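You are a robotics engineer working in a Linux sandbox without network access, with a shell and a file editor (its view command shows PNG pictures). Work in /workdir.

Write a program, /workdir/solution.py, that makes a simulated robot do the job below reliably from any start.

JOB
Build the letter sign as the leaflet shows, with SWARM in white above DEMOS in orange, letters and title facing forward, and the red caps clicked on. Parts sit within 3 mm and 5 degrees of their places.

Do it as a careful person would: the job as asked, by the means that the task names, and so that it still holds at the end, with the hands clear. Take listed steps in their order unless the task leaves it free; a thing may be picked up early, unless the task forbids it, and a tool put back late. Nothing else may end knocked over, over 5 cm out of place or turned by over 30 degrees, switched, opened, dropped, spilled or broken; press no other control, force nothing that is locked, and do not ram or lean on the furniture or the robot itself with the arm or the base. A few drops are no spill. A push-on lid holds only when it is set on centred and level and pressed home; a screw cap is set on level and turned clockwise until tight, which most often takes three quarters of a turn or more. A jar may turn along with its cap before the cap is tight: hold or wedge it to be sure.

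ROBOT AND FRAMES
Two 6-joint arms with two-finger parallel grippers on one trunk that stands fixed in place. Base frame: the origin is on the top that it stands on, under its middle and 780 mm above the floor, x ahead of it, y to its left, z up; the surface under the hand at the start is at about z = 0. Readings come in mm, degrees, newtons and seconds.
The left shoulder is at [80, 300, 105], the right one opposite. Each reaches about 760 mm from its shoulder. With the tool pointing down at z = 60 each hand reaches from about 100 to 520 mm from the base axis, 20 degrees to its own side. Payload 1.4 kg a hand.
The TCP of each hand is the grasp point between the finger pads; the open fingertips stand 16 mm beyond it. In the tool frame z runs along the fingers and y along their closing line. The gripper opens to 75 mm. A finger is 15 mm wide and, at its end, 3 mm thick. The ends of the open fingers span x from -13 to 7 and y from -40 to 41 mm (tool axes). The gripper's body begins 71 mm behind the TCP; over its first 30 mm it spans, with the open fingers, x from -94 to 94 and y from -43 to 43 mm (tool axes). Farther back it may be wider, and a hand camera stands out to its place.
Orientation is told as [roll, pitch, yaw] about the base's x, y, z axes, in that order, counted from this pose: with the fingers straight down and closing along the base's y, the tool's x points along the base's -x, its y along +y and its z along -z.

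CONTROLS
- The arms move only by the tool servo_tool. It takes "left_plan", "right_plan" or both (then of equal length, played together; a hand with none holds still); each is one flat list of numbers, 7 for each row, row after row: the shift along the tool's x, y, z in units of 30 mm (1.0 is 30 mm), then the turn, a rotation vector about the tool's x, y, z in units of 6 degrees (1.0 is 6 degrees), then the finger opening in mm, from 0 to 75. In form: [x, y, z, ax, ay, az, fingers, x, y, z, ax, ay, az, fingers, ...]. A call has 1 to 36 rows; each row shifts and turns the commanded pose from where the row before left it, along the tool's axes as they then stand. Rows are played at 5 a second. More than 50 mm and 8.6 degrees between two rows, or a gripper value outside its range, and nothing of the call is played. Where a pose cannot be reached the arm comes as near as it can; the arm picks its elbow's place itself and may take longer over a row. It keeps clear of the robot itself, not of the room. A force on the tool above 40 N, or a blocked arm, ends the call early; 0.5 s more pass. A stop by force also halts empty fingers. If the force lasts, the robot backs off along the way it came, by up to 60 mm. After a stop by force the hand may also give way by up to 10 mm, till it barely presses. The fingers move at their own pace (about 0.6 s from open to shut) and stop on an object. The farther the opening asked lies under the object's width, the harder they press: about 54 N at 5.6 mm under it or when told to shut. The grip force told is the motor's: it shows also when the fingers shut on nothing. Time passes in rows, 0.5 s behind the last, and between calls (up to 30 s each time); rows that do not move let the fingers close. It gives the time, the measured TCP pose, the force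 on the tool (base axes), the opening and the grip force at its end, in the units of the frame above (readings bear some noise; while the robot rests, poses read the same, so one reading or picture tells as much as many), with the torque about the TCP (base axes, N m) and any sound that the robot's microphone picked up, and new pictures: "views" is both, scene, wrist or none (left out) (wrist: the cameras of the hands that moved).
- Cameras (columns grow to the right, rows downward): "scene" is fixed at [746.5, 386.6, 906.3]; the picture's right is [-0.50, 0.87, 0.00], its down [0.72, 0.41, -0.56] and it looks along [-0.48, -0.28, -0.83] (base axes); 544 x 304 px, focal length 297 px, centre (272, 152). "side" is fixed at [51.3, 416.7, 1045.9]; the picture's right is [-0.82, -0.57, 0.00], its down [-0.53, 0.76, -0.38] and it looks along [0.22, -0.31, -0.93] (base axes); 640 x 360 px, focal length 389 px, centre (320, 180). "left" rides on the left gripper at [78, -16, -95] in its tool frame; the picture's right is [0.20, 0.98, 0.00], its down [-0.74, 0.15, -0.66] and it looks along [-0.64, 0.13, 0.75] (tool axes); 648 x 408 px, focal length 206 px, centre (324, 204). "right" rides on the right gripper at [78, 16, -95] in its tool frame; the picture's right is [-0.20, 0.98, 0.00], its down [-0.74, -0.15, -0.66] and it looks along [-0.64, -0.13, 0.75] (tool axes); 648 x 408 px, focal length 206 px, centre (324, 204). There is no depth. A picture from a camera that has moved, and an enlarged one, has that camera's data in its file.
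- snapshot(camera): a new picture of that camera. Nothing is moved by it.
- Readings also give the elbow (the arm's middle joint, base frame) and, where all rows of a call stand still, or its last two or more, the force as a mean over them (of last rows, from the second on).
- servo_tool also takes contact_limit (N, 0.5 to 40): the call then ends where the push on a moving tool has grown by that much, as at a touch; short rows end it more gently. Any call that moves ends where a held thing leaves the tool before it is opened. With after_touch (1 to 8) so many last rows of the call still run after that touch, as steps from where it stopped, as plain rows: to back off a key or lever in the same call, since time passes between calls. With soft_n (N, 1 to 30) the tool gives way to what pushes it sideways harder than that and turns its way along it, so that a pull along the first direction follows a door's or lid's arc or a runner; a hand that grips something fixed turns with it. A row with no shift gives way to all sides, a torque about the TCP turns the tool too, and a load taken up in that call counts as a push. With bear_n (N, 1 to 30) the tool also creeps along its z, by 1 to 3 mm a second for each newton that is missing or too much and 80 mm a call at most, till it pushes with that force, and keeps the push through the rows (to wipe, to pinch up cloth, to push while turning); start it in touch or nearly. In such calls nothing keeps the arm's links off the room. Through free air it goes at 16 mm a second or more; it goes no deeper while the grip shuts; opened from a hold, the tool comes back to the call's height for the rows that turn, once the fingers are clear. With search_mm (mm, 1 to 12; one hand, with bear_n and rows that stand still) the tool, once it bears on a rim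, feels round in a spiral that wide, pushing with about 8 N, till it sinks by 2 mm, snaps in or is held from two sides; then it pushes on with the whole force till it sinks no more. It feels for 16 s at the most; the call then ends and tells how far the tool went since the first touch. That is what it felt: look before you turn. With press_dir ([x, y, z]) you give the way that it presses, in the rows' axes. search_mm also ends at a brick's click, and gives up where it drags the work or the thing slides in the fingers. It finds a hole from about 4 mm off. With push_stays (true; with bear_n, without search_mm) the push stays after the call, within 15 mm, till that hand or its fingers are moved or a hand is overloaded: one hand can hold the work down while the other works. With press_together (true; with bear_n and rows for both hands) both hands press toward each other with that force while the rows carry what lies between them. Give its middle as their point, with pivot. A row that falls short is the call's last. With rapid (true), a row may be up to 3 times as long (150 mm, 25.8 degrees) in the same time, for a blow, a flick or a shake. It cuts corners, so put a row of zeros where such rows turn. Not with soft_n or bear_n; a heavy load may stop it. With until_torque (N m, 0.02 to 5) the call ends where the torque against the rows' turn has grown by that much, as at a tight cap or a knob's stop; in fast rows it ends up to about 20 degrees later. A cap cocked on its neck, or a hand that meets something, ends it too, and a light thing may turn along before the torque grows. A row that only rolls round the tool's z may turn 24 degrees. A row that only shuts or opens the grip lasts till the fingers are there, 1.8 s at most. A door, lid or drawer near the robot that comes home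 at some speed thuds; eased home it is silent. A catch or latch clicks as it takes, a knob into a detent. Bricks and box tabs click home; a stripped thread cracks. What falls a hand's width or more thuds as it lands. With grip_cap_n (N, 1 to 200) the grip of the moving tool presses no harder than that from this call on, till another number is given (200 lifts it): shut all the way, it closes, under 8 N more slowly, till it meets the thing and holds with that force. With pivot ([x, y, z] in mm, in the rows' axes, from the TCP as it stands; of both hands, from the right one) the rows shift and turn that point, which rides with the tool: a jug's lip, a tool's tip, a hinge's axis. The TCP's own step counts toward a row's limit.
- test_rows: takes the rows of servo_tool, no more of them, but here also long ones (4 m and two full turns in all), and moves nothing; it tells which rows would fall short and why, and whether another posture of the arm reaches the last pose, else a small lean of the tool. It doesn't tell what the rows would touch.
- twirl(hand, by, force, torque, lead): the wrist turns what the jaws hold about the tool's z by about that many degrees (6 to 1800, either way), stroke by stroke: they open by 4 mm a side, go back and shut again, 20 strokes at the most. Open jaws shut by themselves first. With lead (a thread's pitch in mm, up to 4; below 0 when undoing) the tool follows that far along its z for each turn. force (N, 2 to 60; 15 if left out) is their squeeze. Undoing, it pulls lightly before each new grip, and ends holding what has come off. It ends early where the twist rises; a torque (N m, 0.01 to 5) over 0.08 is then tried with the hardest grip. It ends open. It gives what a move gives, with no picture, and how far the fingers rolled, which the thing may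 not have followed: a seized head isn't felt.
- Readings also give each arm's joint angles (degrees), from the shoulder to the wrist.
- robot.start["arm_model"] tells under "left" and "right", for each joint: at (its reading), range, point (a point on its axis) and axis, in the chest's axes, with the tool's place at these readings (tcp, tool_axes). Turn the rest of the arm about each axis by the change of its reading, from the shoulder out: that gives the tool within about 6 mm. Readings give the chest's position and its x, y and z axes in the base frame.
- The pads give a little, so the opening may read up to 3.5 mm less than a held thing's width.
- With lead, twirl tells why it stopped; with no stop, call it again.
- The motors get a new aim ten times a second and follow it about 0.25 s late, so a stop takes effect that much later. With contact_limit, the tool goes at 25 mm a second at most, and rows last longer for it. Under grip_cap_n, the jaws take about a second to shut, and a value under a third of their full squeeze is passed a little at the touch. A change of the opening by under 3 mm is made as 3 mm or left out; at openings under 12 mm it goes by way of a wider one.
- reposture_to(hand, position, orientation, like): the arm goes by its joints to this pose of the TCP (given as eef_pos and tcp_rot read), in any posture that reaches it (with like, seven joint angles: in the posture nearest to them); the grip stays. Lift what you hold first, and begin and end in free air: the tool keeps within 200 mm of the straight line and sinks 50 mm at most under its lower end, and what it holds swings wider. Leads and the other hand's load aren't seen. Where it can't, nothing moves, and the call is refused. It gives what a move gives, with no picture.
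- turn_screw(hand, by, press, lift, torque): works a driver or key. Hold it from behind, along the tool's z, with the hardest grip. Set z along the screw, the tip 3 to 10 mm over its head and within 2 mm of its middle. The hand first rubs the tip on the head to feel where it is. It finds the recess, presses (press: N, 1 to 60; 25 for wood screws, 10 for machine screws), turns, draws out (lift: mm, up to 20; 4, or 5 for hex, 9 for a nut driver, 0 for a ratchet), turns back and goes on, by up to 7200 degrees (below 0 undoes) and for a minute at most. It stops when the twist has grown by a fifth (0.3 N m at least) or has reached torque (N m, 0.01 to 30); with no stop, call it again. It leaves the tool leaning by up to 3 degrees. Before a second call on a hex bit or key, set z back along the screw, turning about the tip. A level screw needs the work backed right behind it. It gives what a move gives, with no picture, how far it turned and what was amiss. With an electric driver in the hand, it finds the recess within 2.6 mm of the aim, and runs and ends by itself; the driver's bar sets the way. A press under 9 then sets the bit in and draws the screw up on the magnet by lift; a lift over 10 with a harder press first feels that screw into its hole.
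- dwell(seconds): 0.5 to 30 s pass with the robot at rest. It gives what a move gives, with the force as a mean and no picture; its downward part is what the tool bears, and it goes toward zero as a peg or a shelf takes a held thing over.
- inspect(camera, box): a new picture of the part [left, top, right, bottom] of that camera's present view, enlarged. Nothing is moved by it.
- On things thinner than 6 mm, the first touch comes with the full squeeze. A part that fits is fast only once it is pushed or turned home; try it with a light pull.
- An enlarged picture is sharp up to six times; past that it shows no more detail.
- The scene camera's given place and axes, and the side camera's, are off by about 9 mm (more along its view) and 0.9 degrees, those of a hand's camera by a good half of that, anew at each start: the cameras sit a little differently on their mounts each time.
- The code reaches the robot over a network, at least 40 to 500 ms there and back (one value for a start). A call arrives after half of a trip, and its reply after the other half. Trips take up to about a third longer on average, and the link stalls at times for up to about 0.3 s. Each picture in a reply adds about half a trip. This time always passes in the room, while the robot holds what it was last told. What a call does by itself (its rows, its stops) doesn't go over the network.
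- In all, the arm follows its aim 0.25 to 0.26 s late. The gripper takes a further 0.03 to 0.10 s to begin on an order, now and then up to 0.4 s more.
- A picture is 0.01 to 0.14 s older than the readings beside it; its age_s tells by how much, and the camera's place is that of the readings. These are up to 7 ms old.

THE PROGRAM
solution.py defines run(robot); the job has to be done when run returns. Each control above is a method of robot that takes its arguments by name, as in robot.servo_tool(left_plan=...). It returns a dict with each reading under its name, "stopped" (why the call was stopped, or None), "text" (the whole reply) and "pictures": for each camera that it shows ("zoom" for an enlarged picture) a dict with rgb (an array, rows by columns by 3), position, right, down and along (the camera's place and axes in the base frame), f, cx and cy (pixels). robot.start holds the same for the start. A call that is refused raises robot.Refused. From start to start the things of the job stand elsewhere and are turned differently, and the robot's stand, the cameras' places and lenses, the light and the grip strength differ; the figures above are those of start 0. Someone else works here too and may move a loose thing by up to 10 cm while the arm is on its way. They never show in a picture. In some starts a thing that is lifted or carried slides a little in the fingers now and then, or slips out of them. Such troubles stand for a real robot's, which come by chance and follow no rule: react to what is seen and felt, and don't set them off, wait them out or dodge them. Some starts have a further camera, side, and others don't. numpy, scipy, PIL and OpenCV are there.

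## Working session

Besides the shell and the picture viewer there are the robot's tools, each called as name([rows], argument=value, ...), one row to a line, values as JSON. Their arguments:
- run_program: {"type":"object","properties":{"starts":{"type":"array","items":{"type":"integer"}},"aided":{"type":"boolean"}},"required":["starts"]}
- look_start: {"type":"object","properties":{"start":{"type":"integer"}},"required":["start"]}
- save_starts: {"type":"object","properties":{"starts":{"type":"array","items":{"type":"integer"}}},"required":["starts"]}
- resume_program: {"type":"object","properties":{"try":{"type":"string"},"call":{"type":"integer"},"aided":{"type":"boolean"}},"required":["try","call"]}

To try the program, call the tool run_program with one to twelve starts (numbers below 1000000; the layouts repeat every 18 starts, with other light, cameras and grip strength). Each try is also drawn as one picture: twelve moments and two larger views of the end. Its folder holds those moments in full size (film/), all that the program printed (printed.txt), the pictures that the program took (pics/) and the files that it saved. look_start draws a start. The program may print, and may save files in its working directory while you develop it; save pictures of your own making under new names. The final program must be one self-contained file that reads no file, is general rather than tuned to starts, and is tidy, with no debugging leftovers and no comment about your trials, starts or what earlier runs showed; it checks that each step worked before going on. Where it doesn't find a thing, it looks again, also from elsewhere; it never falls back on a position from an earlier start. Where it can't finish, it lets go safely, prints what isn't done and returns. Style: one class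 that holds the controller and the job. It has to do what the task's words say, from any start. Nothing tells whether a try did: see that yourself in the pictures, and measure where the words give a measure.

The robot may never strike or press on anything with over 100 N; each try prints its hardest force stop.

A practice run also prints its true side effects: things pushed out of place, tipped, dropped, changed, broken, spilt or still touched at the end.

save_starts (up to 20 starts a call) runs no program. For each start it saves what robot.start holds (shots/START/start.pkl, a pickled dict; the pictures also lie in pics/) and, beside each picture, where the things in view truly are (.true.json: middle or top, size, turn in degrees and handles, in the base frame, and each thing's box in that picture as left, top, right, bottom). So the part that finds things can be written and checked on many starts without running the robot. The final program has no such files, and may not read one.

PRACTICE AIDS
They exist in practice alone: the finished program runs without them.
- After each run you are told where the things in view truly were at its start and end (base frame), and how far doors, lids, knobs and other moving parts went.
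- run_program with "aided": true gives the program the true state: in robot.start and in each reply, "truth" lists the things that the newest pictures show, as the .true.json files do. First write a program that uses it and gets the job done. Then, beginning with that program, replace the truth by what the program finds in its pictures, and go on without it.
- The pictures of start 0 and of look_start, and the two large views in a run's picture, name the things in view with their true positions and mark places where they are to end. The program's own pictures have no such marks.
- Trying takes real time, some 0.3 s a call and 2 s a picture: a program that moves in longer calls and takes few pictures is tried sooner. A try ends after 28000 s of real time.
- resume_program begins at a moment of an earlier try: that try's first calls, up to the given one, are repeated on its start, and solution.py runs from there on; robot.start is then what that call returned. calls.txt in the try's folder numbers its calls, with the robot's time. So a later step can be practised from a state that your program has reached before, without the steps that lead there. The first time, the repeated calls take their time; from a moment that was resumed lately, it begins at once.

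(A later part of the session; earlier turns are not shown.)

```bash
cd /workdir; for d in runs/044_*; do echo $d snaps $(grep -c "HEARD snap" $d/log.txt) thud $(grep -c "HEARD.*thud" $d/log.txt); done; grep -n "SEAT\|PRINT\|GRASP\|PLACE\|HEARD\|pressed\|FELT\|VERIFY\|SITS" runs/044_start99/log.txt | cut -c1-170 | sed -n '/SEAT 6/,$p' | head -110
```

```text
runs/044_start100 snaps 4 thud 0
runs/044_start101 snaps 4 thud 0
runs/044_start102 snaps 4 thud 0
runs/044_start103 snaps 4 thud 0
runs/044_start104 snaps 4 thud 0
runs/044_start105 snaps 4 thud 0
runs/044_start106 snaps 4 thud 0
runs/044_start107 snaps 4 thud 0
runs/044_start99 snaps 3 thud 0
229:[251 328s] SEAT 6 lower left cap cpu 38
230:[251 328s] GRASP lower left cap cap@[447 336  15] yaw6 tilt0 left cost 1.6 w18.0 lean 0 at [ 0.  0. 24.]
238:[258 341s] PLACE lower left cap [250. -83.  39.] tilt 3 lean 3
254:[269 355s]   HEARD snap
255:[270 358s]  pressed True [-0.5 -0.6 -0.7]
260:[276 362s] VERIFY lower left cap [-0.2 -0.1 -0.  -0.  -0.2  0.4] ok
261:[276 362s] SEAT 7 upper left cap cpu 40
262:[276 362s] GRASP upper left cap cap@[466 300  15] yaw-0 tilt0 left cost 3.6 w18.0 lean 12 at [ 1.  3. 23.]
266:[279 369s] PRINT Trying again: the cap is not where it was
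279:[301 398s] GRASP upper left cap cap@[466 401  15] yaw-2 tilt0 left cost 3.6 w18.0 lean 12 at [-1. -2. 23.]
290:[310 410s] PLACE upper left cap [191. -91.  95.] tilt 4 lean 13
306:[321 425s]   HEARD snap
307:[322 428s]  pressed True [-0.4  0.4  0.2]
312:[328 432s] VERIFY upper left cap [-0.2  0.1  0.   0.1 -0.7  0. ] ok
313:[328 432s] SEAT 8 lower right cap cpu 44
314:[328 432s] GRASP lower right cap cap@[450 376  15] yaw-0 tilt0 left cost 1.5 w18.0 lean 0 at [ 0.  0. 24.]
325:[337 445s] PLACE lower right cap [203. 235.  37.] tilt 3 lean 3
341:[348 459s]   HEARD snap
342:[349 462s]  pressed True [ 0.1 -0.   0.4]
347:[355 466s] VERIFY lower right cap [ 0.2 -0.1  0.  -0.  -0.1  0.1] ok
348:[355 466s] SEAT 9 upper right cap cpu 46
349:[355 466s] GRASP upper right cap cap@[416 504   9] yaw-11 tilt91 left cost 26.2 w18.0 lean 8 at [ 0. 14. 10.]
357:[362 488s] PLACE stage [235. 523.   9.] tilt 90 lean 0
365:[371 503s] GRASP upper right cap cap@[239 514   9] yaw30 tilt90 left cost 17.0 w18.0 lean 42 at [ 0. 10. 19.]
376:[380 525s] PLACE stage [240. 515.   2.] tilt 12 lean 36
384:[389 542s] GRASP upper right cap cap@[240 514   9] yaw-120 tilt0 left cost 4.9 w18.0 lean 6 at [-1. -1. 24.]
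392:[396 556s] PLACE upper right cap [143. 227.  94.] tilt 3 lean 9
418:[415 592s]  FELT aside [0.1 1.2 0. ] z 11.3 F [-0.4, 0.6, 2.9]
433:[426 618s]  FELT aside [-0.7  0.7 -0. ] z 11.1 F [0.1, 0.5, 2.0]
436:[427 620s] PRINT Trying again: the upper right cap does not go in
437:[427 620s] PLACE upper right cap [143. 227.  94.] tilt 3 lean 7
471:[452 661s]  FELT aside [-1.  -0.2 -0.1] z 11.6 F [-1.0, 1.6, 2.2]
486:[463 688s]  FELT aside [-1.2  0.4 -0.1] z 11.7 F [0.7, 0.2, 1.8]
489:[464 689s] PRINT Trying again: the upper right cap does not go in
490:[464 689s] PLACE stage [240. 515.   0.] tilt 0 lean 6
498:[473 702s] GRASP upper right cap cap@[240 515   9] yaw30 tilt0 left cost 5.7 w18.0 lean 0 at [ 0.  0. 24.]
509:[482 716s] PLACE upper right cap [143. 227.  94.] tilt 3 lean 3
541:[505 758s]  FELT aside [-1.2  1.8 -0.1] z 12.3 F [0.9, -0.2, 0.9]
556:[516 784s]  FELT aside [-1.1  1.4 -0.1] z 12.8 F [0.0, -0.9, 1.6]
559:[517 786s] PRINT Trying again: the upper right cap does not go in
560:[517 786s] PLACE upper right cap [144. 227.  94.] tilt 3 lean 3
592:[540 823s]  FELT aside [-1.4 -0.  -0.1] z 12.9 F [0.1, -0.1, 2.2]
610:[553 851s]  FELT aside [-1.3  0.2 -0.1] z 12.7 F [-1.0, 0.5, 0.3]
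613:[554 852s] PRINT Trying again: the upper right cap does not go in
614:[554 852s] PLACE stage [240. 515.   0.] tilt 0 lean 0
622:[563 866s] GRASP upper right cap cap@[240 515   9] yaw0 tilt0 left cost 9.0 w18.0 lean 6 at [-1. -1. 22.]
633:[572 878s] PLACE upper right cap [143. 227.  94.] tilt 3 lean 6
659:[591 916s]  FELT aside [-0.   1.6  0. ] z 11.5 F [-0.9, 0.7, 2.5]
677:[604 944s]  FELT aside [0.8 0.8 0. ] z 12.4 F [-0.3, -0.5, 1.0]
680:[605 945s] PRINT Trying again: the upper right cap does not go in
681:[605 945s] PLACE upper right cap [143. 226.  94.] tilt 3 lean 9
710:[626 986s]  FELT aside [-0.8  0.1 -0. ] z 11.8 F [-0.6, 0.9, 1.1]
725:[637 1012s]  FELT aside [-1.5  0.4 -0.1] z 11.7 F [-0.2, 0.6, 0.8]
728:[638 1014s] PRINT Trying again: the upper right cap does not go in
729:[638 1014s] PLACE stage [240. 515.   0.] tilt 0 lean 6
737:[647 1027s] GRASP upper right cap cap@[239 515   9] yaw150 tilt0 left cost 9.8 w18.0 lean 0 at [ 0.  0. 24.]
748:[656 1040s] PLACE upper right cap [143. 226.  94.] tilt 3 lean 3
782:[681 1084s]  FELT aside [-0.6  0.8 -0. ] z 12.4 F [0.3, 0.5, 1.6]
800:[694 1112s]  FELT aside [-0.   1.5  0. ] z 12.8 F [0.5, -0.2, 1.7]
803:[695 1113s] PRINT Trying again: the upper right cap does not go in
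804:[695 1113s] PLACE upper right cap [143. 226.  94.] tilt 3 lean 3
830:[714 1149s]  FELT aside [-0.2  1.  -0. ] z 12.7 F [-0.5, -0.7, 1.6]
848:[727 1176s]  FELT aside [-0.6  0.2 -0. ] z 12.5 F [0.7, -0.1, 3.2]
851:[728 1177s] PRINT Trying again: the upper right cap does not go in
852:[728 1177s] PLACE stage [240. 515.   0.] tilt 0 lean 1
860:[737 1191s] GRASP upper right cap cap@[240 515   9] yaw150 tilt0 left cost 12.8 w18.0 lean 6 at [ 0.  1. 22.]
868:[744 1202s] PLACE upper right cap [143. 227.  94.] tilt 3 lean 6
897:[765 1244s]  FELT aside [-0.4  1.1 -0. ] z 11.8 F [-0.4, 1.7, 1.3]
912:[776 1270s]  FELT aside [-0.3  1.  -0. ] z 11.7 F [-0.6, -0.4, 1.6]
915:[777 1272s] PRINT Trying again: the upper right cap does not go in
916:[777 1272s] PLACE upper right cap [143. 227.  94.] tilt 3 lean 9
948:[800 1314s]  FELT aside [-0.   0.4 -0. ] z 11.8 F [1.1, 0.6, 3.8]
963:[811 1340s]  FELT aside [-1.2 -0.2 -0.1] z 11.6 F [-0.5, 0.6, 1.1]
966:[812 1342s] PRINT Trying again: the upper right cap does not go in
967:[812 1342s] PLACE stage [240. 515.   0.] tilt 0 lean 6
975:[821 1355s] GRASP upper right cap cap@[240 515   9] yaw135 tilt0 left cost 16.3 w18.0 lean 6 at [ 0.  1. 24.]
983:[828 1366s] PLACE upper right cap [143. 226.  94.] tilt 3 lean 7
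1012:[849 1407s]  FELT aside [-0.6  1.1 -0. ] z 11.9 F [-0.7, -0.2, 1.7]
1030:[862 1434s]  FELT aside [-0.3  1.5 -0. ] z 11.6 F [0.1, 0.3, 2.0]
1033:[863 1436s] PRINT Trying again: the upper right cap does not go in
1034:[863 1436s] PLACE upper right cap [143. 226.  94.] tilt 3 lean 10
1063:[884 1476s]  FELT aside [-0.5 -0.6 -0. ] z 11.9 F [0.3, 0.7, 2.2]
1081:[897 1504s]  FELT aside [-0.7  0.6 -0. ] z 11.5 F [-0.1, -0.2, 2.1]
1084:[898 1505s] PRINT Trying again: the upper right cap does not go in
1085:[898 1505s] PLACE stage [240. 515.   0.] tilt 0 lean 6
1093:[907 1518s] GRASP upper right cap cap@[240 515   9] yaw30 tilt0 left cost 17.5 w18.0 lean 0 at [ 0.  0. 24.]
1101:[914 1530s] PLACE upper right cap [143. 226.  94.] tilt 3 lean 3
1130:[935 1569s]  FELT aside [-0.4  1.2 -0. ] z 11.9 F [-1.0, 0.0, 2.0]
1148:[948 1597s]  FELT aside [-0.5  1.6 -0. ] z 12.2 F [0.5, -0.7, 2.1]
1151:[949 1598s] PRINT Trying again: the upper right cap does not go in
1152:[949 1598s] PLACE stage [240. 515.   0.] tilt 0 lean 1
1161:[959 1615s] PRINT Not done: upper right cap, white S, white W, white A, white R, white M, orange D, orange E, orange M, orange O, orange S
```

```bash
cd /workdir; grep -n "SEAT\|IDENT\|PRINT\|GRASP\|PLACE" runs/044_start99/log.txt | sed -n 1,80p | cut -c1-220; ls runs/044_start99 | head -50
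```

```text
25:[42 65s] IDENT rail@[396  82  14] yaw90 tilt0 -> rail@[396  83  14] yaw90 tilt0 [1, 2, 3] rail 323/0.67 rail 91/0.48 rail 83/0.47
26:[42 65s] IDENT rail@[464  82  14] yaw90 tilt0 -> rail@[465  82  14] yaw90 tilt0 [1, 2, 3] rail 309/0.66 rail 116/0.50 rail 107/0.49
27:[42 65s] IDENT base@[209  74  26] yaw98 tilt4 -> base@[210  74  26] yaw98 tilt3 [1, 2, 3] base 294/0.64 base -158/0.27
51:[129 174s] IDENT oM@[346 145  33] yaw79 tilt0 -> oM@[346 145  33] yaw-101 tilt0 [20, 47, 78] oM 221/0.78 oM 217/0.77 oD -29/0.34
52:[129 174s] IDENT oD@[319 328  33] yaw-90 tilt0 -> oD@[319 328  33] yaw-90 tilt0 [21, 29, 48] oD 134/0.63 oD 9/0.42 oO -16/0.37
53:[129 174s] IDENT oO@[ 361 -151   33] yaw138 tilt0 -> oO@[ 361 -151   33] yaw138 tilt0 [36, 56, 61] oO 132/0.62 oO 119/0.60 oD -13/0.38
54:[129 174s] IDENT oE@[ 216 -215   33] yaw88 tilt0 -> oE@[ 216 -215   33] yaw88 tilt0 [37, 53, 62] oE 177/0.70 oE 59/0.50 oD -31/0.35
55:[129 174s] IDENT oS@[384 328  33] yaw-90 tilt0 -> oS@[384 327  33] yaw-90 tilt0 [22, 30] oS 89/0.62 oS 30/0.47 oO 20/0.45
56:[129 174s] IDENT cap@[466 301  15] yaw-1 tilt0 -> cap@[466 300  15] yaw-1 tilt0 [23, 31, 42] cap 45/0.68 cap 44/0.68 cap 16/0.31
57:[129 174s] IDENT cap@[447 336  15] yaw5 tilt0 -> cap@[447 336  15] yaw5 tilt0 [24, 43, 66] cap 45/0.70 cap 43/0.69 cap 10/0.43
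58:[129 174s] IDENT cap@[466 401  15] yaw1 tilt0 -> cap@[466 401  15] yaw-2 tilt0 [25, 44, 70] cap 58/0.77 cap 55/0.76 cap 20/0.44
59:[129 174s] IDENT wA@[335  34  33] yaw59 tilt0 -> wA@[335  34  33] yaw59 tilt0 [26, 49, 83] wA 177/0.70 wA 169/0.68 wR -39/0.33
60:[129 174s] IDENT wW@[256 298  33] yaw25 tilt0 -> wW@[256 299  33] yaw25 tilt0 [32, 50, 67] wW 186/0.49 wW 183/0.53 wA -50/0.23
61:[129 174s] IDENT wR@[253 354  33] yaw14 tilt0 -> wR@[253 354  33] yaw14 tilt0 [33, 51, 68] wR 121/0.58 wR -54/0.26 wA -75/0.22
62:[129 174s] IDENT wM@[404 413  33] yaw119 tilt0 -> wM@[404 413  33] yaw119 tilt0 [27, 71, 80] wM 209/0.75 wM 202/0.74 wA -43/0.33
63:[129 174s] IDENT wS@[ 264 -247   33] yaw65 tilt0 -> wS@[ 264 -247   33] yaw65 tilt0 [54, 63] wS 91/0.54 wS 36/0.42 wR 2/0.40
64:[129 174s] IDENT riser@[ 459 -168   55] yaw-0 tilt0 -> riser@[ 459 -168   55] yaw-0 tilt0 [38, 57, 75] riser 208/0.48
65:[129 174s] IDENT riser@[ 459 -243   55] yaw-0 tilt0 -> riser@[ 459 -243   55] yaw-0 tilt0 [39, 58, 76] riser 217/0.79
66:[129 174s] IDENT cap@[418 506   6] yaw2 tilt14 -> cap@[416 504   9] yaw-11 tilt92 [34, 45, 72] cap 32/0.60 cap -6/0.37 cap -24/0.25
67:[129 174s] IDENT title@[ 387 -256   20] yaw-8 tilt0 -> title@[ 387 -256   20] yaw-8 tilt0 [40, 59, 64] title 355/0.64 title -14/0.57
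68:[129 174s] SEAT 1 title cpu 31
69:[129 174s] GRASP title title@[ 387 -256   20] yaw-8 tilt0 right cost 2.7 w58.0 lean 0 at [ 0.  0. 32.]
77:[136 192s] PLACE title [260.  81.  14.] tilt 3 lean 3
98:[152 209s] SEAT 2 left riser cpu 32
99:[152 209s] GRASP left riser riser@[ 459 -243   55] yaw-0 tilt0 right cost 0.0 w24 lean 0 at [ 0.  0. 64.]
110:[161 222s] PLACE left riser [196. -91.   9.] tilt 3 lean 3
128:[175 238s] SEAT 3 right riser cpu 34
129:[175 238s] GRASP right riser riser@[ 459 -168   55] yaw-0 tilt0 right cost 6.8 w24 lean 30 at [-0. -6. 63.]
143:[186 252s] PLACE right riser [149. 227.   8.] tilt 3 lean 30
161:[200 268s] SEAT 4 upper rail cpu 35
162:[200 268s] GRASP upper rail rail@[465  82  14] yaw90 tilt0 left cost 2.3 w38.0 lean 6 at [ 1. -0. 23.]
177:[213 288s] PLACE upper rail [168.  68.  79.] tilt 3 lean 7
199:[228 304s] SEAT 5 lower rail cpu 36
200:[228 304s] GRASP lower rail rail@[396  82  14] yaw90 tilt0 left cost 4.5 w38.0 lean 6 at [ 1. -0. 23.]
208:[235 314s] PLACE lower rail [226.  76.  43.] tilt 2 lean 6
229:[251 328s] SEAT 6 lower left cap cpu 38
230:[251 328s] GRASP lower left cap cap@[447 336  15] yaw6 tilt0 left cost 1.6 w18.0 lean 0 at [ 0.  0. 24.]
238:[258 341s] PLACE lower left cap [250. -83.  39.] tilt 3 lean 3
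261:[276 362s] SEAT 7 upper left cap cpu 40
262:[276 362s] GRASP upper left cap cap@[466 300  15] yaw-0 tilt0 left cost 3.6 w18.0 lean 12 at [ 1.  3. 23.]
266:[279 369s] PRINT Trying again: the cap is not where it was
269:[285 376s] IDENT cap@[466 300  15] yaw-0 tilt0 -> DROPPED [141, 143] cap -37/0.00 cap -39/0.01 cap -40/0.00
278:[301 398s] IDENT cap@[450 376  15] yaw-0 tilt0 -> cap@[450 376  15] yaw-1 tilt0 [150, 152] cap 28/0.66 cap 28/0.66 cap 5/0.38
279:[301 398s] GRASP upper left cap cap@[466 401  15] yaw-2 tilt0 left cost 3.6 w18.0 lean 12 at [-1. -2. 23.]
290:[310 410s] PLACE upper left cap [191. -91.  95.] tilt 4 lean 13
313:[328 432s] SEAT 8 lower right cap cpu 44
314:[328 432s] GRASP lower right cap cap@[450 376  15] yaw-0 tilt0 left cost 1.5 w18.0 lean 0 at [ 0.  0. 24.]
325:[337 445s] PLACE lower right cap [203. 235.  37.] tilt 3 lean 3
348:[355 466s] SEAT 9 upper right cap cpu 46
349:[355 466s] GRASP upper right cap cap@[416 504   9] yaw-11 tilt91 left cost 26.2 w18.0 lean 8 at [ 0. 14. 10.]
357:[362 488s] PLACE stage [235. 523.   9.] tilt 90 lean 0
365:[371 503s] GRASP upper right cap cap@[239 514   9] yaw30 tilt90 left cost 17.0 w18.0 lean 42 at [ 0. 10. 19.]
376:[380 525s] PLACE stage [240. 515.   2.] tilt 12 lean 36
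384:[389 542s] GRASP upper right cap cap@[240 514   9] yaw-120 tilt0 left cost 4.9 w18.0 lean 6 at [-1. -1. 24.]
392:[396 556s] PLACE upper right cap [143. 227.  94.] tilt 3 lean 9
436:[427 620s] PRINT Trying again: the upper right cap does not go in
437:[427 620s] PLACE upper right cap [143. 227.  94.] tilt 3 lean 7
489:[464 689s] PRINT Trying again: the upper right cap does not go in
490:[464 689s] PLACE stage [240. 515.   0.] tilt 0 lean 6
498:[473 702s] GRASP upper right cap cap@[240 515   9] yaw30 tilt0 left cost 5.7 w18.0 lean 0 at [ 0.  0. 24.]
509:[482 716s] PLACE upper right cap [143. 227.  94.] tilt 3 lean 3
559:[517 786s] PRINT Trying again: the upper right cap does not go in
560:[517 786s] PLACE upper right cap [144. 227.  94.] tilt 3 lean 3
613:[554 852s] PRINT Trying again: the upper right cap does not go in
614:[554 852s] PLACE stage [240. 515.   0.] tilt 0 lean 0
622:[563 866s] GRASP upper right cap cap@[240 515   9] yaw0 tilt0 left cost 9.0 w18.0 lean 6 at [-1. -1. 22.]
633:[572 878s] PLACE upper right cap [143. 227.  94.] tilt 3 lean 6
680:[605 945s] PRINT Trying again: the upper right cap does not go in
681:[605 945s] PLACE upper right cap [143. 226.  94.] tilt 3 lean 9
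728:[638 1014s] PRINT Trying again: the upper right cap does not go in
729:[638 1014s] PLACE stage [240. 515.   0.] tilt 0 lean 6
737:[647 1027s] GRASP upper right cap cap@[239 515   9] yaw150 tilt0 left cost 9.8 w18.0 lean 0 at [ 0.  0. 24.]
748:[656 1040s] PLACE upper right cap [143. 226.  94.] tilt 3 lean 3
803:[695 1113s] PRINT Trying again: the upper right cap does not go in
804:[695 1113s] PLACE upper right cap [143. 226.  94.] tilt 3 lean 3
851:[728 1177s] PRINT Trying again: the upper right cap does not go in
852:[728 1177s] PLACE stage [240. 515.   0.] tilt 0 lean 1
860:[737 1191s] GRASP upper right cap cap@[240 515   9] yaw150 tilt0 left cost 12.8 w18.0 lean 6 at [ 0.  1. 22.]
868:[744 1202s] PLACE upper right cap [143. 227.  94.] tilt 3 lean 6
915:[777 1272s] PRINT Trying again: the upper right cap does not go in
calls.txt
film
film.png
log.txt
o020.jpg
o021.jpg
o022.jpg
o023.jpg
o024.jpg
o025.jpg
o026.jpg
o027.jpg
o029.jpg
o030.jpg
o031.jpg
o032.jpg
o033.jpg
o034.jpg
o036.jpg
o037.jpg
o038.jpg
o039.jpg
o040.jpg
o042.jpg
o043.jpg
o044.jpg
o045.jpg
o047.jpg
o048.jpg
o049.jpg
o050.jpg
o051.jpg
o053.jpg
o054.jpg
o056.jpg
o057.jpg
o058.jpg
o059.jpg
o061.jpg
o062.jpg
o063.jpg
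o064.jpg
o066.jpg
o067.jpg
o068.jpg
o070.jpg
o071.jpg
o072.jpg
o075.jpg
o076.jpg
```

```bash
cd /workdir; cat src/p6*.py
```

```text
    # ------------------------------------------------------------ finding the parts

    def ground(self, places):
        """The height of the board or the table at these places."""
        if self.board is None:
            return np.full(np.shape(places)[:-1], BOARD_TOP)
        local = carry(inverse(self.pose(self.board)), np.asarray(places)[..., :2] @ np.eye(2, 3))
        return BOARD_TOP * (abs(local[..., :2]) < BOARD.shape.size[:2] / 2).all(-1)

    def tops(self, places, raised):
        """The points where a part can lie at these places: on the ground and, if raised, on the base or a rail."""
        points = [np.c_[places, self.ground(places)]]
        for part in self.parts:
            if raised and part.kind in (BASE, RAIL):
                middle, half = part.kind.shape.boxes[0]
                pose = self.pose(part) @ middle
                over = places[(abs((places - pose[:2, 3]) @ pose[:2, :2]) < half[:2] + 12).all(1)]
                points.append(np.c_[over, np.full(len(over), pose[2, 3] + half[2])])
        return np.vstack(points)

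    def on_edge(self, kind, pose):
        """Whether a part may lean on the board's edge: it reaches over the board, but its middle hardly does."""
        corners = carry(pose, kind.shape.corners + 3 * np.sign(kind.shape.corners - kind.shape.middle))
        support = carry(pose, kind.shape.middle)[:2] + circle(max(8, kind.shape.radius / 4))
        return kind not in (RAIL, BOARD) and self.ground(corners).max() > self.ground(support).min()

    def resting_doubt(self, kind, pose, across):
        reach = kind.shape.radius
        askew = max(rest[2, :3] @ pose[2, :3] for rest in kind.rests) < 0.99 and kind is not CAP
        height, tilt = (3, 250 / reach) if askew or self.on_edge(kind, pose) else (0.7, 40 / reach)
        return spread(pose, across, height, tilt, across * 60 / max(reach, 25))

    def sliding_doubt(self, part, across):
        reach = max(part.kind.shape.radius, 25)
        return spread(self.pose(part), across, 0.2, 10 / reach, across * 60 / reach)

    def lay_down(self, part, pose, across):
        """Takes a part as lying loose here: exactly flat if it nearly is, away from the board's edge."""
        kind, doubt = part.kind, self.resting_doubt(part.kind, pose, across)
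        middle = carry(pose, kind.shape.middle)
        for rest in kind.rests[:3]:
            level = pose @ inverse(rest)
            if tilt_of(level) < 3 and level[2, 3] < BOARD_TOP + 5 and not self.on_edge(kind, pose):
                pose = shift(*middle[:2], 0 if kind is BOARD else self.ground(middle)) @ turn(2, yaw_of(level)) @ rest
                doubt = spread(pose, across, 0.1, 4 / kind.shape.radius, across * 60 / max(kind.shape.radius, 25))
                break
        self.settle(part, None, pose, doubt)

    def crowded(self, points, margin=0):
        """Which points lie in a known part."""
        return clearances(points.reshape(-1, 1, 3), self.part_boxes()).min(1, initial=FAR).reshape(points.shape[:-1]) < margin

    def plausible(self, kind, pose):
        """Whether a part at this pose lies in free room before the leaflet, and not where a false find did."""
        middle, upright = carry(pose, kind.shape.middle), abs(pose[2, 2]) > 0.7
        behind = self.board and carry(inverse(self.site), middle)[1] > BOARD.shape.size[1] / 2 + 5
        false = any(find == (kind, upright) and np.linalg.norm(place - middle) < 12 for find, place in self.phantoms)
        return not behind and not false and self.crowded(carry(pose, kind.shape.core[:50])).mean() < 0.13

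    def candidates(self, kind, tiles, rests, count):
        """The likeliest poses of a kind of part, from a coarse search. tiles: (place, its views)."""
        step = min(15, np.degrees(6 / np.linalg.norm(kind.shape.size[:2] / 2)))
        poses = np.concatenate([turn(2, np.arange(0, 360 / (1 if i else len(kind.alike)), step)) @ rest
                                for i, rest in enumerate(kind.rests[:rests])])
        found, kept = [], []
        for place, views in tiles:
            there = shift(*place) @ poses
            scores = sum(worth * votes(view, kind, there) for view, worth in views)
            scores /= sum(worth for _, worth in views) + 0.3
            found += [(scores[i].max(), shift(*TILE_PLACES[scores[i].argmax()]) @ there[i])
                      for i in np.argsort(-scores.max(1))[:3]]
        for _, pose in sorted(found, key=lambda entry: -entry[0]):
            marks = carry(pose @ np.array(kind.alike), kind.shape.middle + np.diag(kind.shape.size) / 2)
            if all(abs(marks - other).max((1, 2)).min() > 12 for other, _ in kept) and self.plausible(kind, pose):
                kept.append((marks[0], pose))
            if len(kept) == count:
                break
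        return [pose for _, pose in kept]

    def seek(self, views, wanted, places, rests, least, raised=False):
        """Finds what it can of the wanted parts, which are of one colour, in the tiles at these places."""
        big, others, tiles = wanted[0].shape.radius > 100, self.bodies([self.board]), []
        places = self.tops(places, raised)
        probes = places[:, None] + lattice([-10, 0, 10], [-10, 0, 10], [7, 14, 30])
        coloured = mean_map(views, probes, wanted[0].colour) * ~self.crowded(probes, 3)
        for place in places[coloured.max(1) > 0.5]:
            tiles.append((place, best_views(views, place + 20 * UP + lattice(*[[-20, 20]] * 3), 7 if big else 4)))
        tiles = [tile for tile in tiles if tile[1]]
        finds = [self.appraise(views, kind, pose, others)
                 for kind in {kind.name: kind for kind in wanted}.values()
                 for pose in self.candidates(kind, tiles, rests, 3 + 2 * wanted.count(kind) + 2 * rests)]
        return self.adopt(finds, wanted, least)

    def carve(self, views, colour, cells):
        """Those of the cells that have this colour in most of the views that show them."""
        others, count, coloured = self.bodies([self.board]), 0.7, 0
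        for view in views:
            rgb = sample(view.image, pixels(view, carry(inverse(view.pose), cells)))
            shown = in_sight(view, cells, others)
            count, coloured = count + shown, coloured + shown * likeness(rgb, colour) * (1 - likeness(rgb, "wood"))
        return cells[coloured / count > 0.5]

    def tumble(self, views, kind, middle):
        """Fits of a part that lies any way round, with its middle near this place."""
        others = self.bodies([self.board])
        views = best_views(views, middle + lattice(*[[-0.4, 0, 0.4]] * 3) * kind.shape.radius, 5, others)
        poses = np.tile(shift(*middle), (5000, 1, 1))
        poses[:, :3, :3], poses[:, 2, 3] = Rotation.random(5000, CHANCE).as_matrix(), CHANCE.normal(middle[2], 4, 5000)
        if not views:
            return []
        for keep in (60, 30, 14):
            scores = np.vstack([sum(worth * votes(view, kind, batch @ shift(*-kind.shape.middle)) for view, worth in views)
                                for batch in np.array_split(poses, 8)])
            leaders = [shift(*TILE_PLACES[scores[i].argmax()]) @ poses[i] for i in np.argsort(-scores.max(1))[:keep]]
            poses = np.array([pose @ from_twist(twist) for pose in leaders
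                              for twist in CHANCE.normal(size=(20, 6)) * [2, 2, 2, 0.1, 0.1, 0.1]])
        return [judge([view for view, _ in views], kind, pose @ shift(*-kind.shape.middle), doubts(2.5, 5), others)
                for pose in leaders]

    def rummage(self, views, kind, places):
        """Seeks a part that may lie on other parts or lean on them, where its colour fills some room."""
        cells = places[:, None] @ np.eye(2, 3) + lattice(*[[-11, -4, 4, 11]] * 2, np.arange(8, 140, 7))
        cells = cells[mean_map(views, cells, kind.colour) > 0.25]
        cells, radius = cells[~self.crowded(cells, 2)], kind.shape.radius
        for _ in range(3):
            if not len(cells) or not len(cells := self.carve(views, kind.colour, cells)):
                break
            peak = cells[cKDTree(cells).query_ball_point(cells, radius * 0.6, return_length=True).argmax()]
            near = np.linalg.norm(cells - peak, axis=1) < radius
            views = views + self.sweep(cells[near], 3)
            lump, cells = self.carve(views, kind.colour, cells[near]), cells[~near]
            if len(lump) > radius / 4 and (found := self.adopt(self.tumble(views, kind, lump.mean(0)), [kind], 0.25)):
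                return found
        return []

    def add_part(self, kind, pose, fresh):
        """sure: its pose can be relied on; fresh: not confirmed yet; strikes: how often handling it failed."""
        self.parts.append(self.add_frame(None, pose, 0, kind=kind, sure=not fresh, fresh=fresh, strikes=0))
        return self.parts[-1]

    def adopt(self, finds, wanted, least):
        """Takes the best of these finds as the wanted parts, still to be confirmed."""
        wanted, found = list(wanted), []
        for find in sorted(finds, key=lambda find: -find.score):
            if find.score > least and find.kind in wanted and self.plausible(find.kind, find.pose):
                wanted.remove(find.kind)
                found.append(self.add_part(find.kind, find.pose, fresh=True))
                self.lay_down(found[-1], find.pose, 2)
        return found

    def appraise(self, views, kind, pose, others):
        """Judges a candidate. One on the board's edge may tilt to suit the pictures, so it counts for less."""
        chosen = [view for view, _ in best_views(views, carry(pose, kind.shape.core[:30]), 5, others)]
        find = judge(chosen, kind, pose, self.resting_doubt(kind, pose, 3), others)
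        find.score -= 0.04 * self.on_edge(kind, find.pose)
        return find

    def identify(self, part, views, least):
        """Settles which of the parts that look alike this is and which way round it lies, or drops it."""
        others, pose = self.bodies([part, self.board]), self.pose(part)
        views = [view for view, _ in best_views(views, carry(pose, part.kind.shape.core[:30]), 6, others)]
        kinds = [kind for kind in LETTERS if kind.colour == part.kind.colour] if part.kind in LETTERS else [part.kind]
        twins = [twin for twin in pose @ part.kind.twins[1:] if twin[2, 2] > -0.7]
        poses = self.cap_poses(pose) if part.kind is CAP else [pose, *twins]
        best = max((judge(views, kind, twin, self.resting_doubt(kind, twin, 1.5), others)
                    for kind in kinds for twin in poses), key=lambda find: find.merit)
        suspect = part.strikes >= 3 or (part.fresh and part.kind is TITLE)
        if best.merit > 40 or (best.score > least and not suspect):
            part.kind, part.sure, part.fresh = best.kind, True, False
            self.lay_down(part, best.pose, 1)
            return
        if part.fresh or suspect:
            self.phantoms.append(((part.kind, abs(pose[2, 2]) > 0.7), carry(pose, part.kind.shape.middle)))
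        self.lose(part)

    def cap_poses(self, pose):
        """All the ways that a cap can rest at about this place."""
        middle = carry(pose, CAP.shape.middle)
        there = shift(*min(self.tops(middle[None, :2], True), key=lambda top: abs(top[2] + 9 - middle[2])))
        return [pose, there, there @ CAP.rests[2], *(there @ turn(2, np.arange(0, 360, 30)) @ CAP.rests[1])]

    def missing(self, colour):
        wanted = [kind for kind in KIT if kind.colour == colour]
        for part in self.parts:
            if part.kind in wanted:
                wanted.remove(part.kind)
        return wanted

    def tiles(self, margin, step=TILE):
        """Places on the board and up to this margin beside it or in front of it."""
        places = lattice(np.arange(135 - margin, 560, step), np.arange(-700, 900, step))
        across, back, _ = carry(inverse(self.site), places @ np.eye(2, 3)).T
        length, depth, _ = BOARD.shape.size / 2
        return places[(abs(across) < length + margin) & (back < depth) & (back > -depth - 4 * margin)]

    def survey(self):
        """Looks the table over, calibrates the arms and finds the parts."""
        views, self.parts, self.board, self.floor = [], [], None, PARTS_HEIGHT
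        for arm in self.arms:
            arm.gains = 1
            if arm.command is None:
                self.rejoin(arm, arm.joints - [0, 22, 0, 0, 0, 0])
        for arm, inward in zip(self.arms, (-1, 1)):
            for joints in ([12, -8, 0, -14, 15, 0], [35, 0, -8, -12, 0, -40]):
                self.travel(arm, np.array(joints) * [inward, 1, 1, 1, inward, inward])
                views.append(self.look(arm))
        grid = ground_grid(10) + [0, 0, 15]
        self.site[1, 3] = np.average(grid[..., 1], weights=mean_map(views, grid, "blue") ** 2 + 1e-6)
        self.half_width = 590
        points = np.pad(self.tiles(25, 50), ((0, 0), (0, 1)), constant_values=25) + [25, 0, 0]
        for arm in self.arms[::-1]:
            views += self.tour([arm], points, None, 7, 0.25)
            own = [view for view in views if view.arm is arm]
            arm.lens.mount, arm.gains = find_mount(own), white_balance(own)
            for view in own:
                view.mount, view.image = arm.lens.mount, view.image * arm.gains
                mask_hand(view)
        self.find_large_parts(views)
        self.find_small_parts(views)
        self.floor = 0
        self.confirm([part for part in self.parts if not part.sure])
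        self.lost = [(kind, None) for colour in COLOURS for kind in self.missing(colour)] + self.lost

    def find_board(self, views):
        """The board is where a rectangle of its size holds the most wood."""
        grid, offsets = ground_grid(4), lattice(*[np.arange(-440, 441, 4)] * 2, [0.0]).reshape(221, 221, 3)
        wood, yaws = mean_map(views, grid + [0, 0, BOARD_TOP], "wood").astype("f4"), turn(2, np.arange(-120, -60))
        outlines = [(box_gaps(offsets @ yaw[:3, :3], BOARD.shape.size / 2) < 0).astype("f4") for yaw in yaws]
        sums = np.array([cv2.filter2D(wood, -1, outline, borderType=cv2.BORDER_CONSTANT) for outline in outlines])
        yaw, row, column = np.unravel_index(sums.argmax(), sums.shape)
        self.board = self.add_part(BOARD, np.eye(4), fresh=False)
        self.site = shift(*grid[row, column]) @ yaws[yaw]
        self.lay_down(self.board, self.site, 2.5)

    def find_large_parts(self, views):
        self.align_views(views)
        places = lattice(np.arange(120, 510, TILE), np.arange(-450, 660, TILE))
        rails = self.seek(views, [RAIL] * 2, places, 1, 0.2)
        if not rails:
            raise RuntimeError("the rails are not in sight")
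        doubt = self.doubt.copy()
        self.calibrate(views, 1)
        self.doubt = doubt
        for view in views:
            self.revisit(view)
        self.find_board(views)
        places = places[(abs(places - self.site[:2, 3] + [55, 0]) < [150, 170]).all(1)]
        self.seats[0].part, = self.seek(views, [BASE], places, 1, 0.1)
        self.refine(views, 1)
        for part in (*rails, self.seats[0].part):
            self.identify(part, views, 0.1)
        self.refine(views, 1)
        self.site = self.pose(self.board)

    def find_small_parts(self, views):
        """The plain title is easily mistaken, so it is sought last, when all the ways it can lie compete."""
        for rests, least, margin in ((1, 0.42, 0), (1, 0.32, 25), (3, 0.25, 25)):
            for colour in ("orange", "red", "white", "grey"):
                if wanted := [kind for kind in self.missing(colour) if kind is not TITLE or rests > 1]:
                    self.seek(views, wanted, self.tiles(margin), rests, least)
        self.calibrate(views, 1)

    def refine(self, views, rounds):
        self.calibrate(views, rounds)
        for view in views:
            self.study(view, self.parts)

    def close_ups(self, parts):
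        """Takes up to three enlarged pictures of each of these parts."""
        poses = np.array([self.pose(part) for part in parts])
        middles = np.array([carry(pose, part.kind.shape.middle) for part, pose in zip(parts, poses)])
        faces = np.array([pose[:3, part.kind.face] for part, pose in zip(parts, poses)])
        albums = [[] for _ in parts]
        for view in self.tour(self.arms, middles, faces, len(parts) + 2, 0.75):
            self.study(view, self.parts)
            for part, album, gain in zip(parts, albums, view.gains):
                if gain > 0.04 and len(album) < 3:
                    album.append(self.look(view.arm, carry(self.pose(part), part.kind.shape.corners)))
                    self.study(album[-1], self.parts)
        return albums

    def confirm(self, parts):
        for part, album in zip(parts, self.close_ups(parts)):
            self.identify(part, album, 0.3)

    def sweep(self, places, count):
        """Views of these points, or of these places on the table, from above all that may stand there."""
        points, views = np.pad(places[::len(places) // 100 + 1], ((0, 0), (0, 3 - places.shape[1])), constant_values=25), []
        self.floor = SIGN_HEIGHT
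        for view in self.tour(self.arms, points, None, count, 0.25):
            self.study(view, self.parts)
            views.append(view)
        self.floor = 0
        return views

    def find_sign(self):
        """Finds the base anew, with all that is on it."""
        base, group = self.seats[0].part, [seat.part for seat in self.seats if seat.part]
        before, places = self.pose(base), self.tiles(80)
        places = places[np.linalg.norm(places - before[:2, 3], axis=1) < 140]
        self.parts = [part for part in self.parts if part not in group]
        try:
            views = self.sweep(places, 6)
            found = self.seek(views, [BASE], places, 1, 0.12)
        finally:
            self.parts = [part for part in self.parts if part.kind is not BASE] + group
        if not found:
            raise RuntimeError("the sign is not in sight")
        self.lay_down(base, max(self.pose(found[0]) @ BASE.twins, key=lambda pose: pose[:3, 0] @ before[:3, 0]), 3)
        for view in views * 2:
            self.study(view, self.parts)
        base.sure = True

    def search(self, kind, near=None):
        """Looks for a missing part, first round the place where it was lost, then all over the table."""
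        views, count_before = [], self.missing(kind.colour).count(kind)
        for reach, count, margin in ((140, 5, 100), (280, 5, 100), (None, 12, 25), (None, 14, 100))[2 * (near is None):]:
            places = self.tiles(margin)
            if reach:
                places = places[np.linalg.norm(places - near[:2], axis=1) < reach]
            if not len(places):
                continue
            views += self.sweep(places, count)
            for rests, least in ((1, 0.4), (5, 0.25), (None, None))[kind is TITLE:3 - (kind is RAIL)]:
                found = (self.seek(views, self.missing(kind.colour), places, rests, least, rests > 1) if rests
                         else self.rummage(views, kind, places))
                if found:
                    lost = list(self.lost)
                    self.confirm(found)
                    self.lost = lost
                if self.missing(kind.colour).count(kind) < count_before:
                    return
        self.phantoms = []
        raise RuntimeError(f"no {kind.name} is in sight")

    def loose(self, kind=None):
        return [part for part in self.parts if part.parent is None and (part.kind is kind if kind else part.kind not in (BOARD, BASE))]

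    def mistrust(self, part):
        part.sure, part.strikes = False, part.strikes + 1

    def lose(self, part):
        self.lost.append((part.kind, self.pose(part)[:3, 3]))
        self.parts.remove(part)

    # ------------------------------------------------------------ looking

    def look(self, arm, points=None):
        """A view from a hand's camera; with points, an enlarged one that holds them."""
        self.note(self.reply)
        whole = np.array(arm.lens.mask.shape[::-1])
        corner, size = 0 * whole, whole
        if points is not None:
            local = carry(inverse(self.pose(arm.tool) @ arm.lens.mount), points)
            spots = pixels(arm.lens, local)
            share = max((np.ptp(spots, axis=0) / whole).max() * 1.25, arm.lens.focus / local[:, 2].mean() / 3.2)
            size = whole * np.clip(share, 0.2, 1)
            corner = ((spots.min(0) + spots.max(0) - size) / 2).clip(0, whole - size)
        picture = self.robot.inspect(camera=arm.side, box=[int(edge) for edge in (*corner, *corner + size)])["pictures"]["zoom"]
        view = open_view(picture, arm=arm, joints=arm.joints, mount=arm.lens.mount, opening=self.reply[arm.side + "_opening"])
        view.image *= arm.gains
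        mask_hand(view)
        self.revisit(view)
        return view

    def tour(self, arms, points, faces, count, fade):
        """Yields views that show these points well and from ever new sides. fade: how far one view meets a point's need."""
        arms = [arm for arm in arms if not arm.holds]
        need, each = np.ones((len(points), 6)), np.arange(len(points))
        cameras = {arm: self.tools_at(arm, arm.vantages) @ arm.lens.mount for arm in arms}
        worths = {arm: view_worth(arm.lens, cameras[arm], points, faces) for arm in arms}
        for _ in range(count):
            self.note(self.reply)
            offers = []
            for arm, (worth, sides) in worths.items():
                ease = np.exp(-abs(arm.vantages - arm.joints).max(1) / 300) * (1 if arm is self.busy else 0.6)
                for _ in range(4):
                    best = np.argsort(-(worth * need[each, sides]).sum(1) * ease)[:40]
                    hands = carry(self.tools_at(arm, arm.vantages[best]), skin_at(WIDE_OPEN))
                    room = np.minimum(clearances(hands, self.obstacles(arm)).min(1), hands[..., 2].min(1) - self.floor)
                    worth[best] *= room[:, None] > 25
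                    rays = unit(cameras[arm][best, None, :3, 3] - points)[:, :, None] * np.arange(40, 130, 20)[:, None]
                    open_lines = clearances((points[:, None] + rays).reshape(-1, 5, 3), self.part_boxes()).min(1, initial=FAR) > 3
                    worth[best] *= open_lines.reshape(len(best), -1)
                    gains = worth[best] * need[each, sides[best]]
                    offers += [(gain.sum() * ease[i], arm, i, gain) for i, gain in zip(best, gains)]
            _, arm, chosen, gains = max(offers, key=lambda offer: offer[0])
            if gains.max() < 0.08:
                return
            worth, sides = (table[chosen, :, None] for table in worths[arm])
            need *= (1 - fade * worth) * (1 - 0.75 * worth * np.cos((np.arange(6) - sides) * np.pi / 3).clip(0) ** 2)
            worth[:] = 0
            arm.opening = WIDE_OPEN
            with contextlib.suppress(LookupError):
                self.travel(arm, arm.vantages[chosen])
            view = self.look(arm)
            view.gains = gains
            yield view
```

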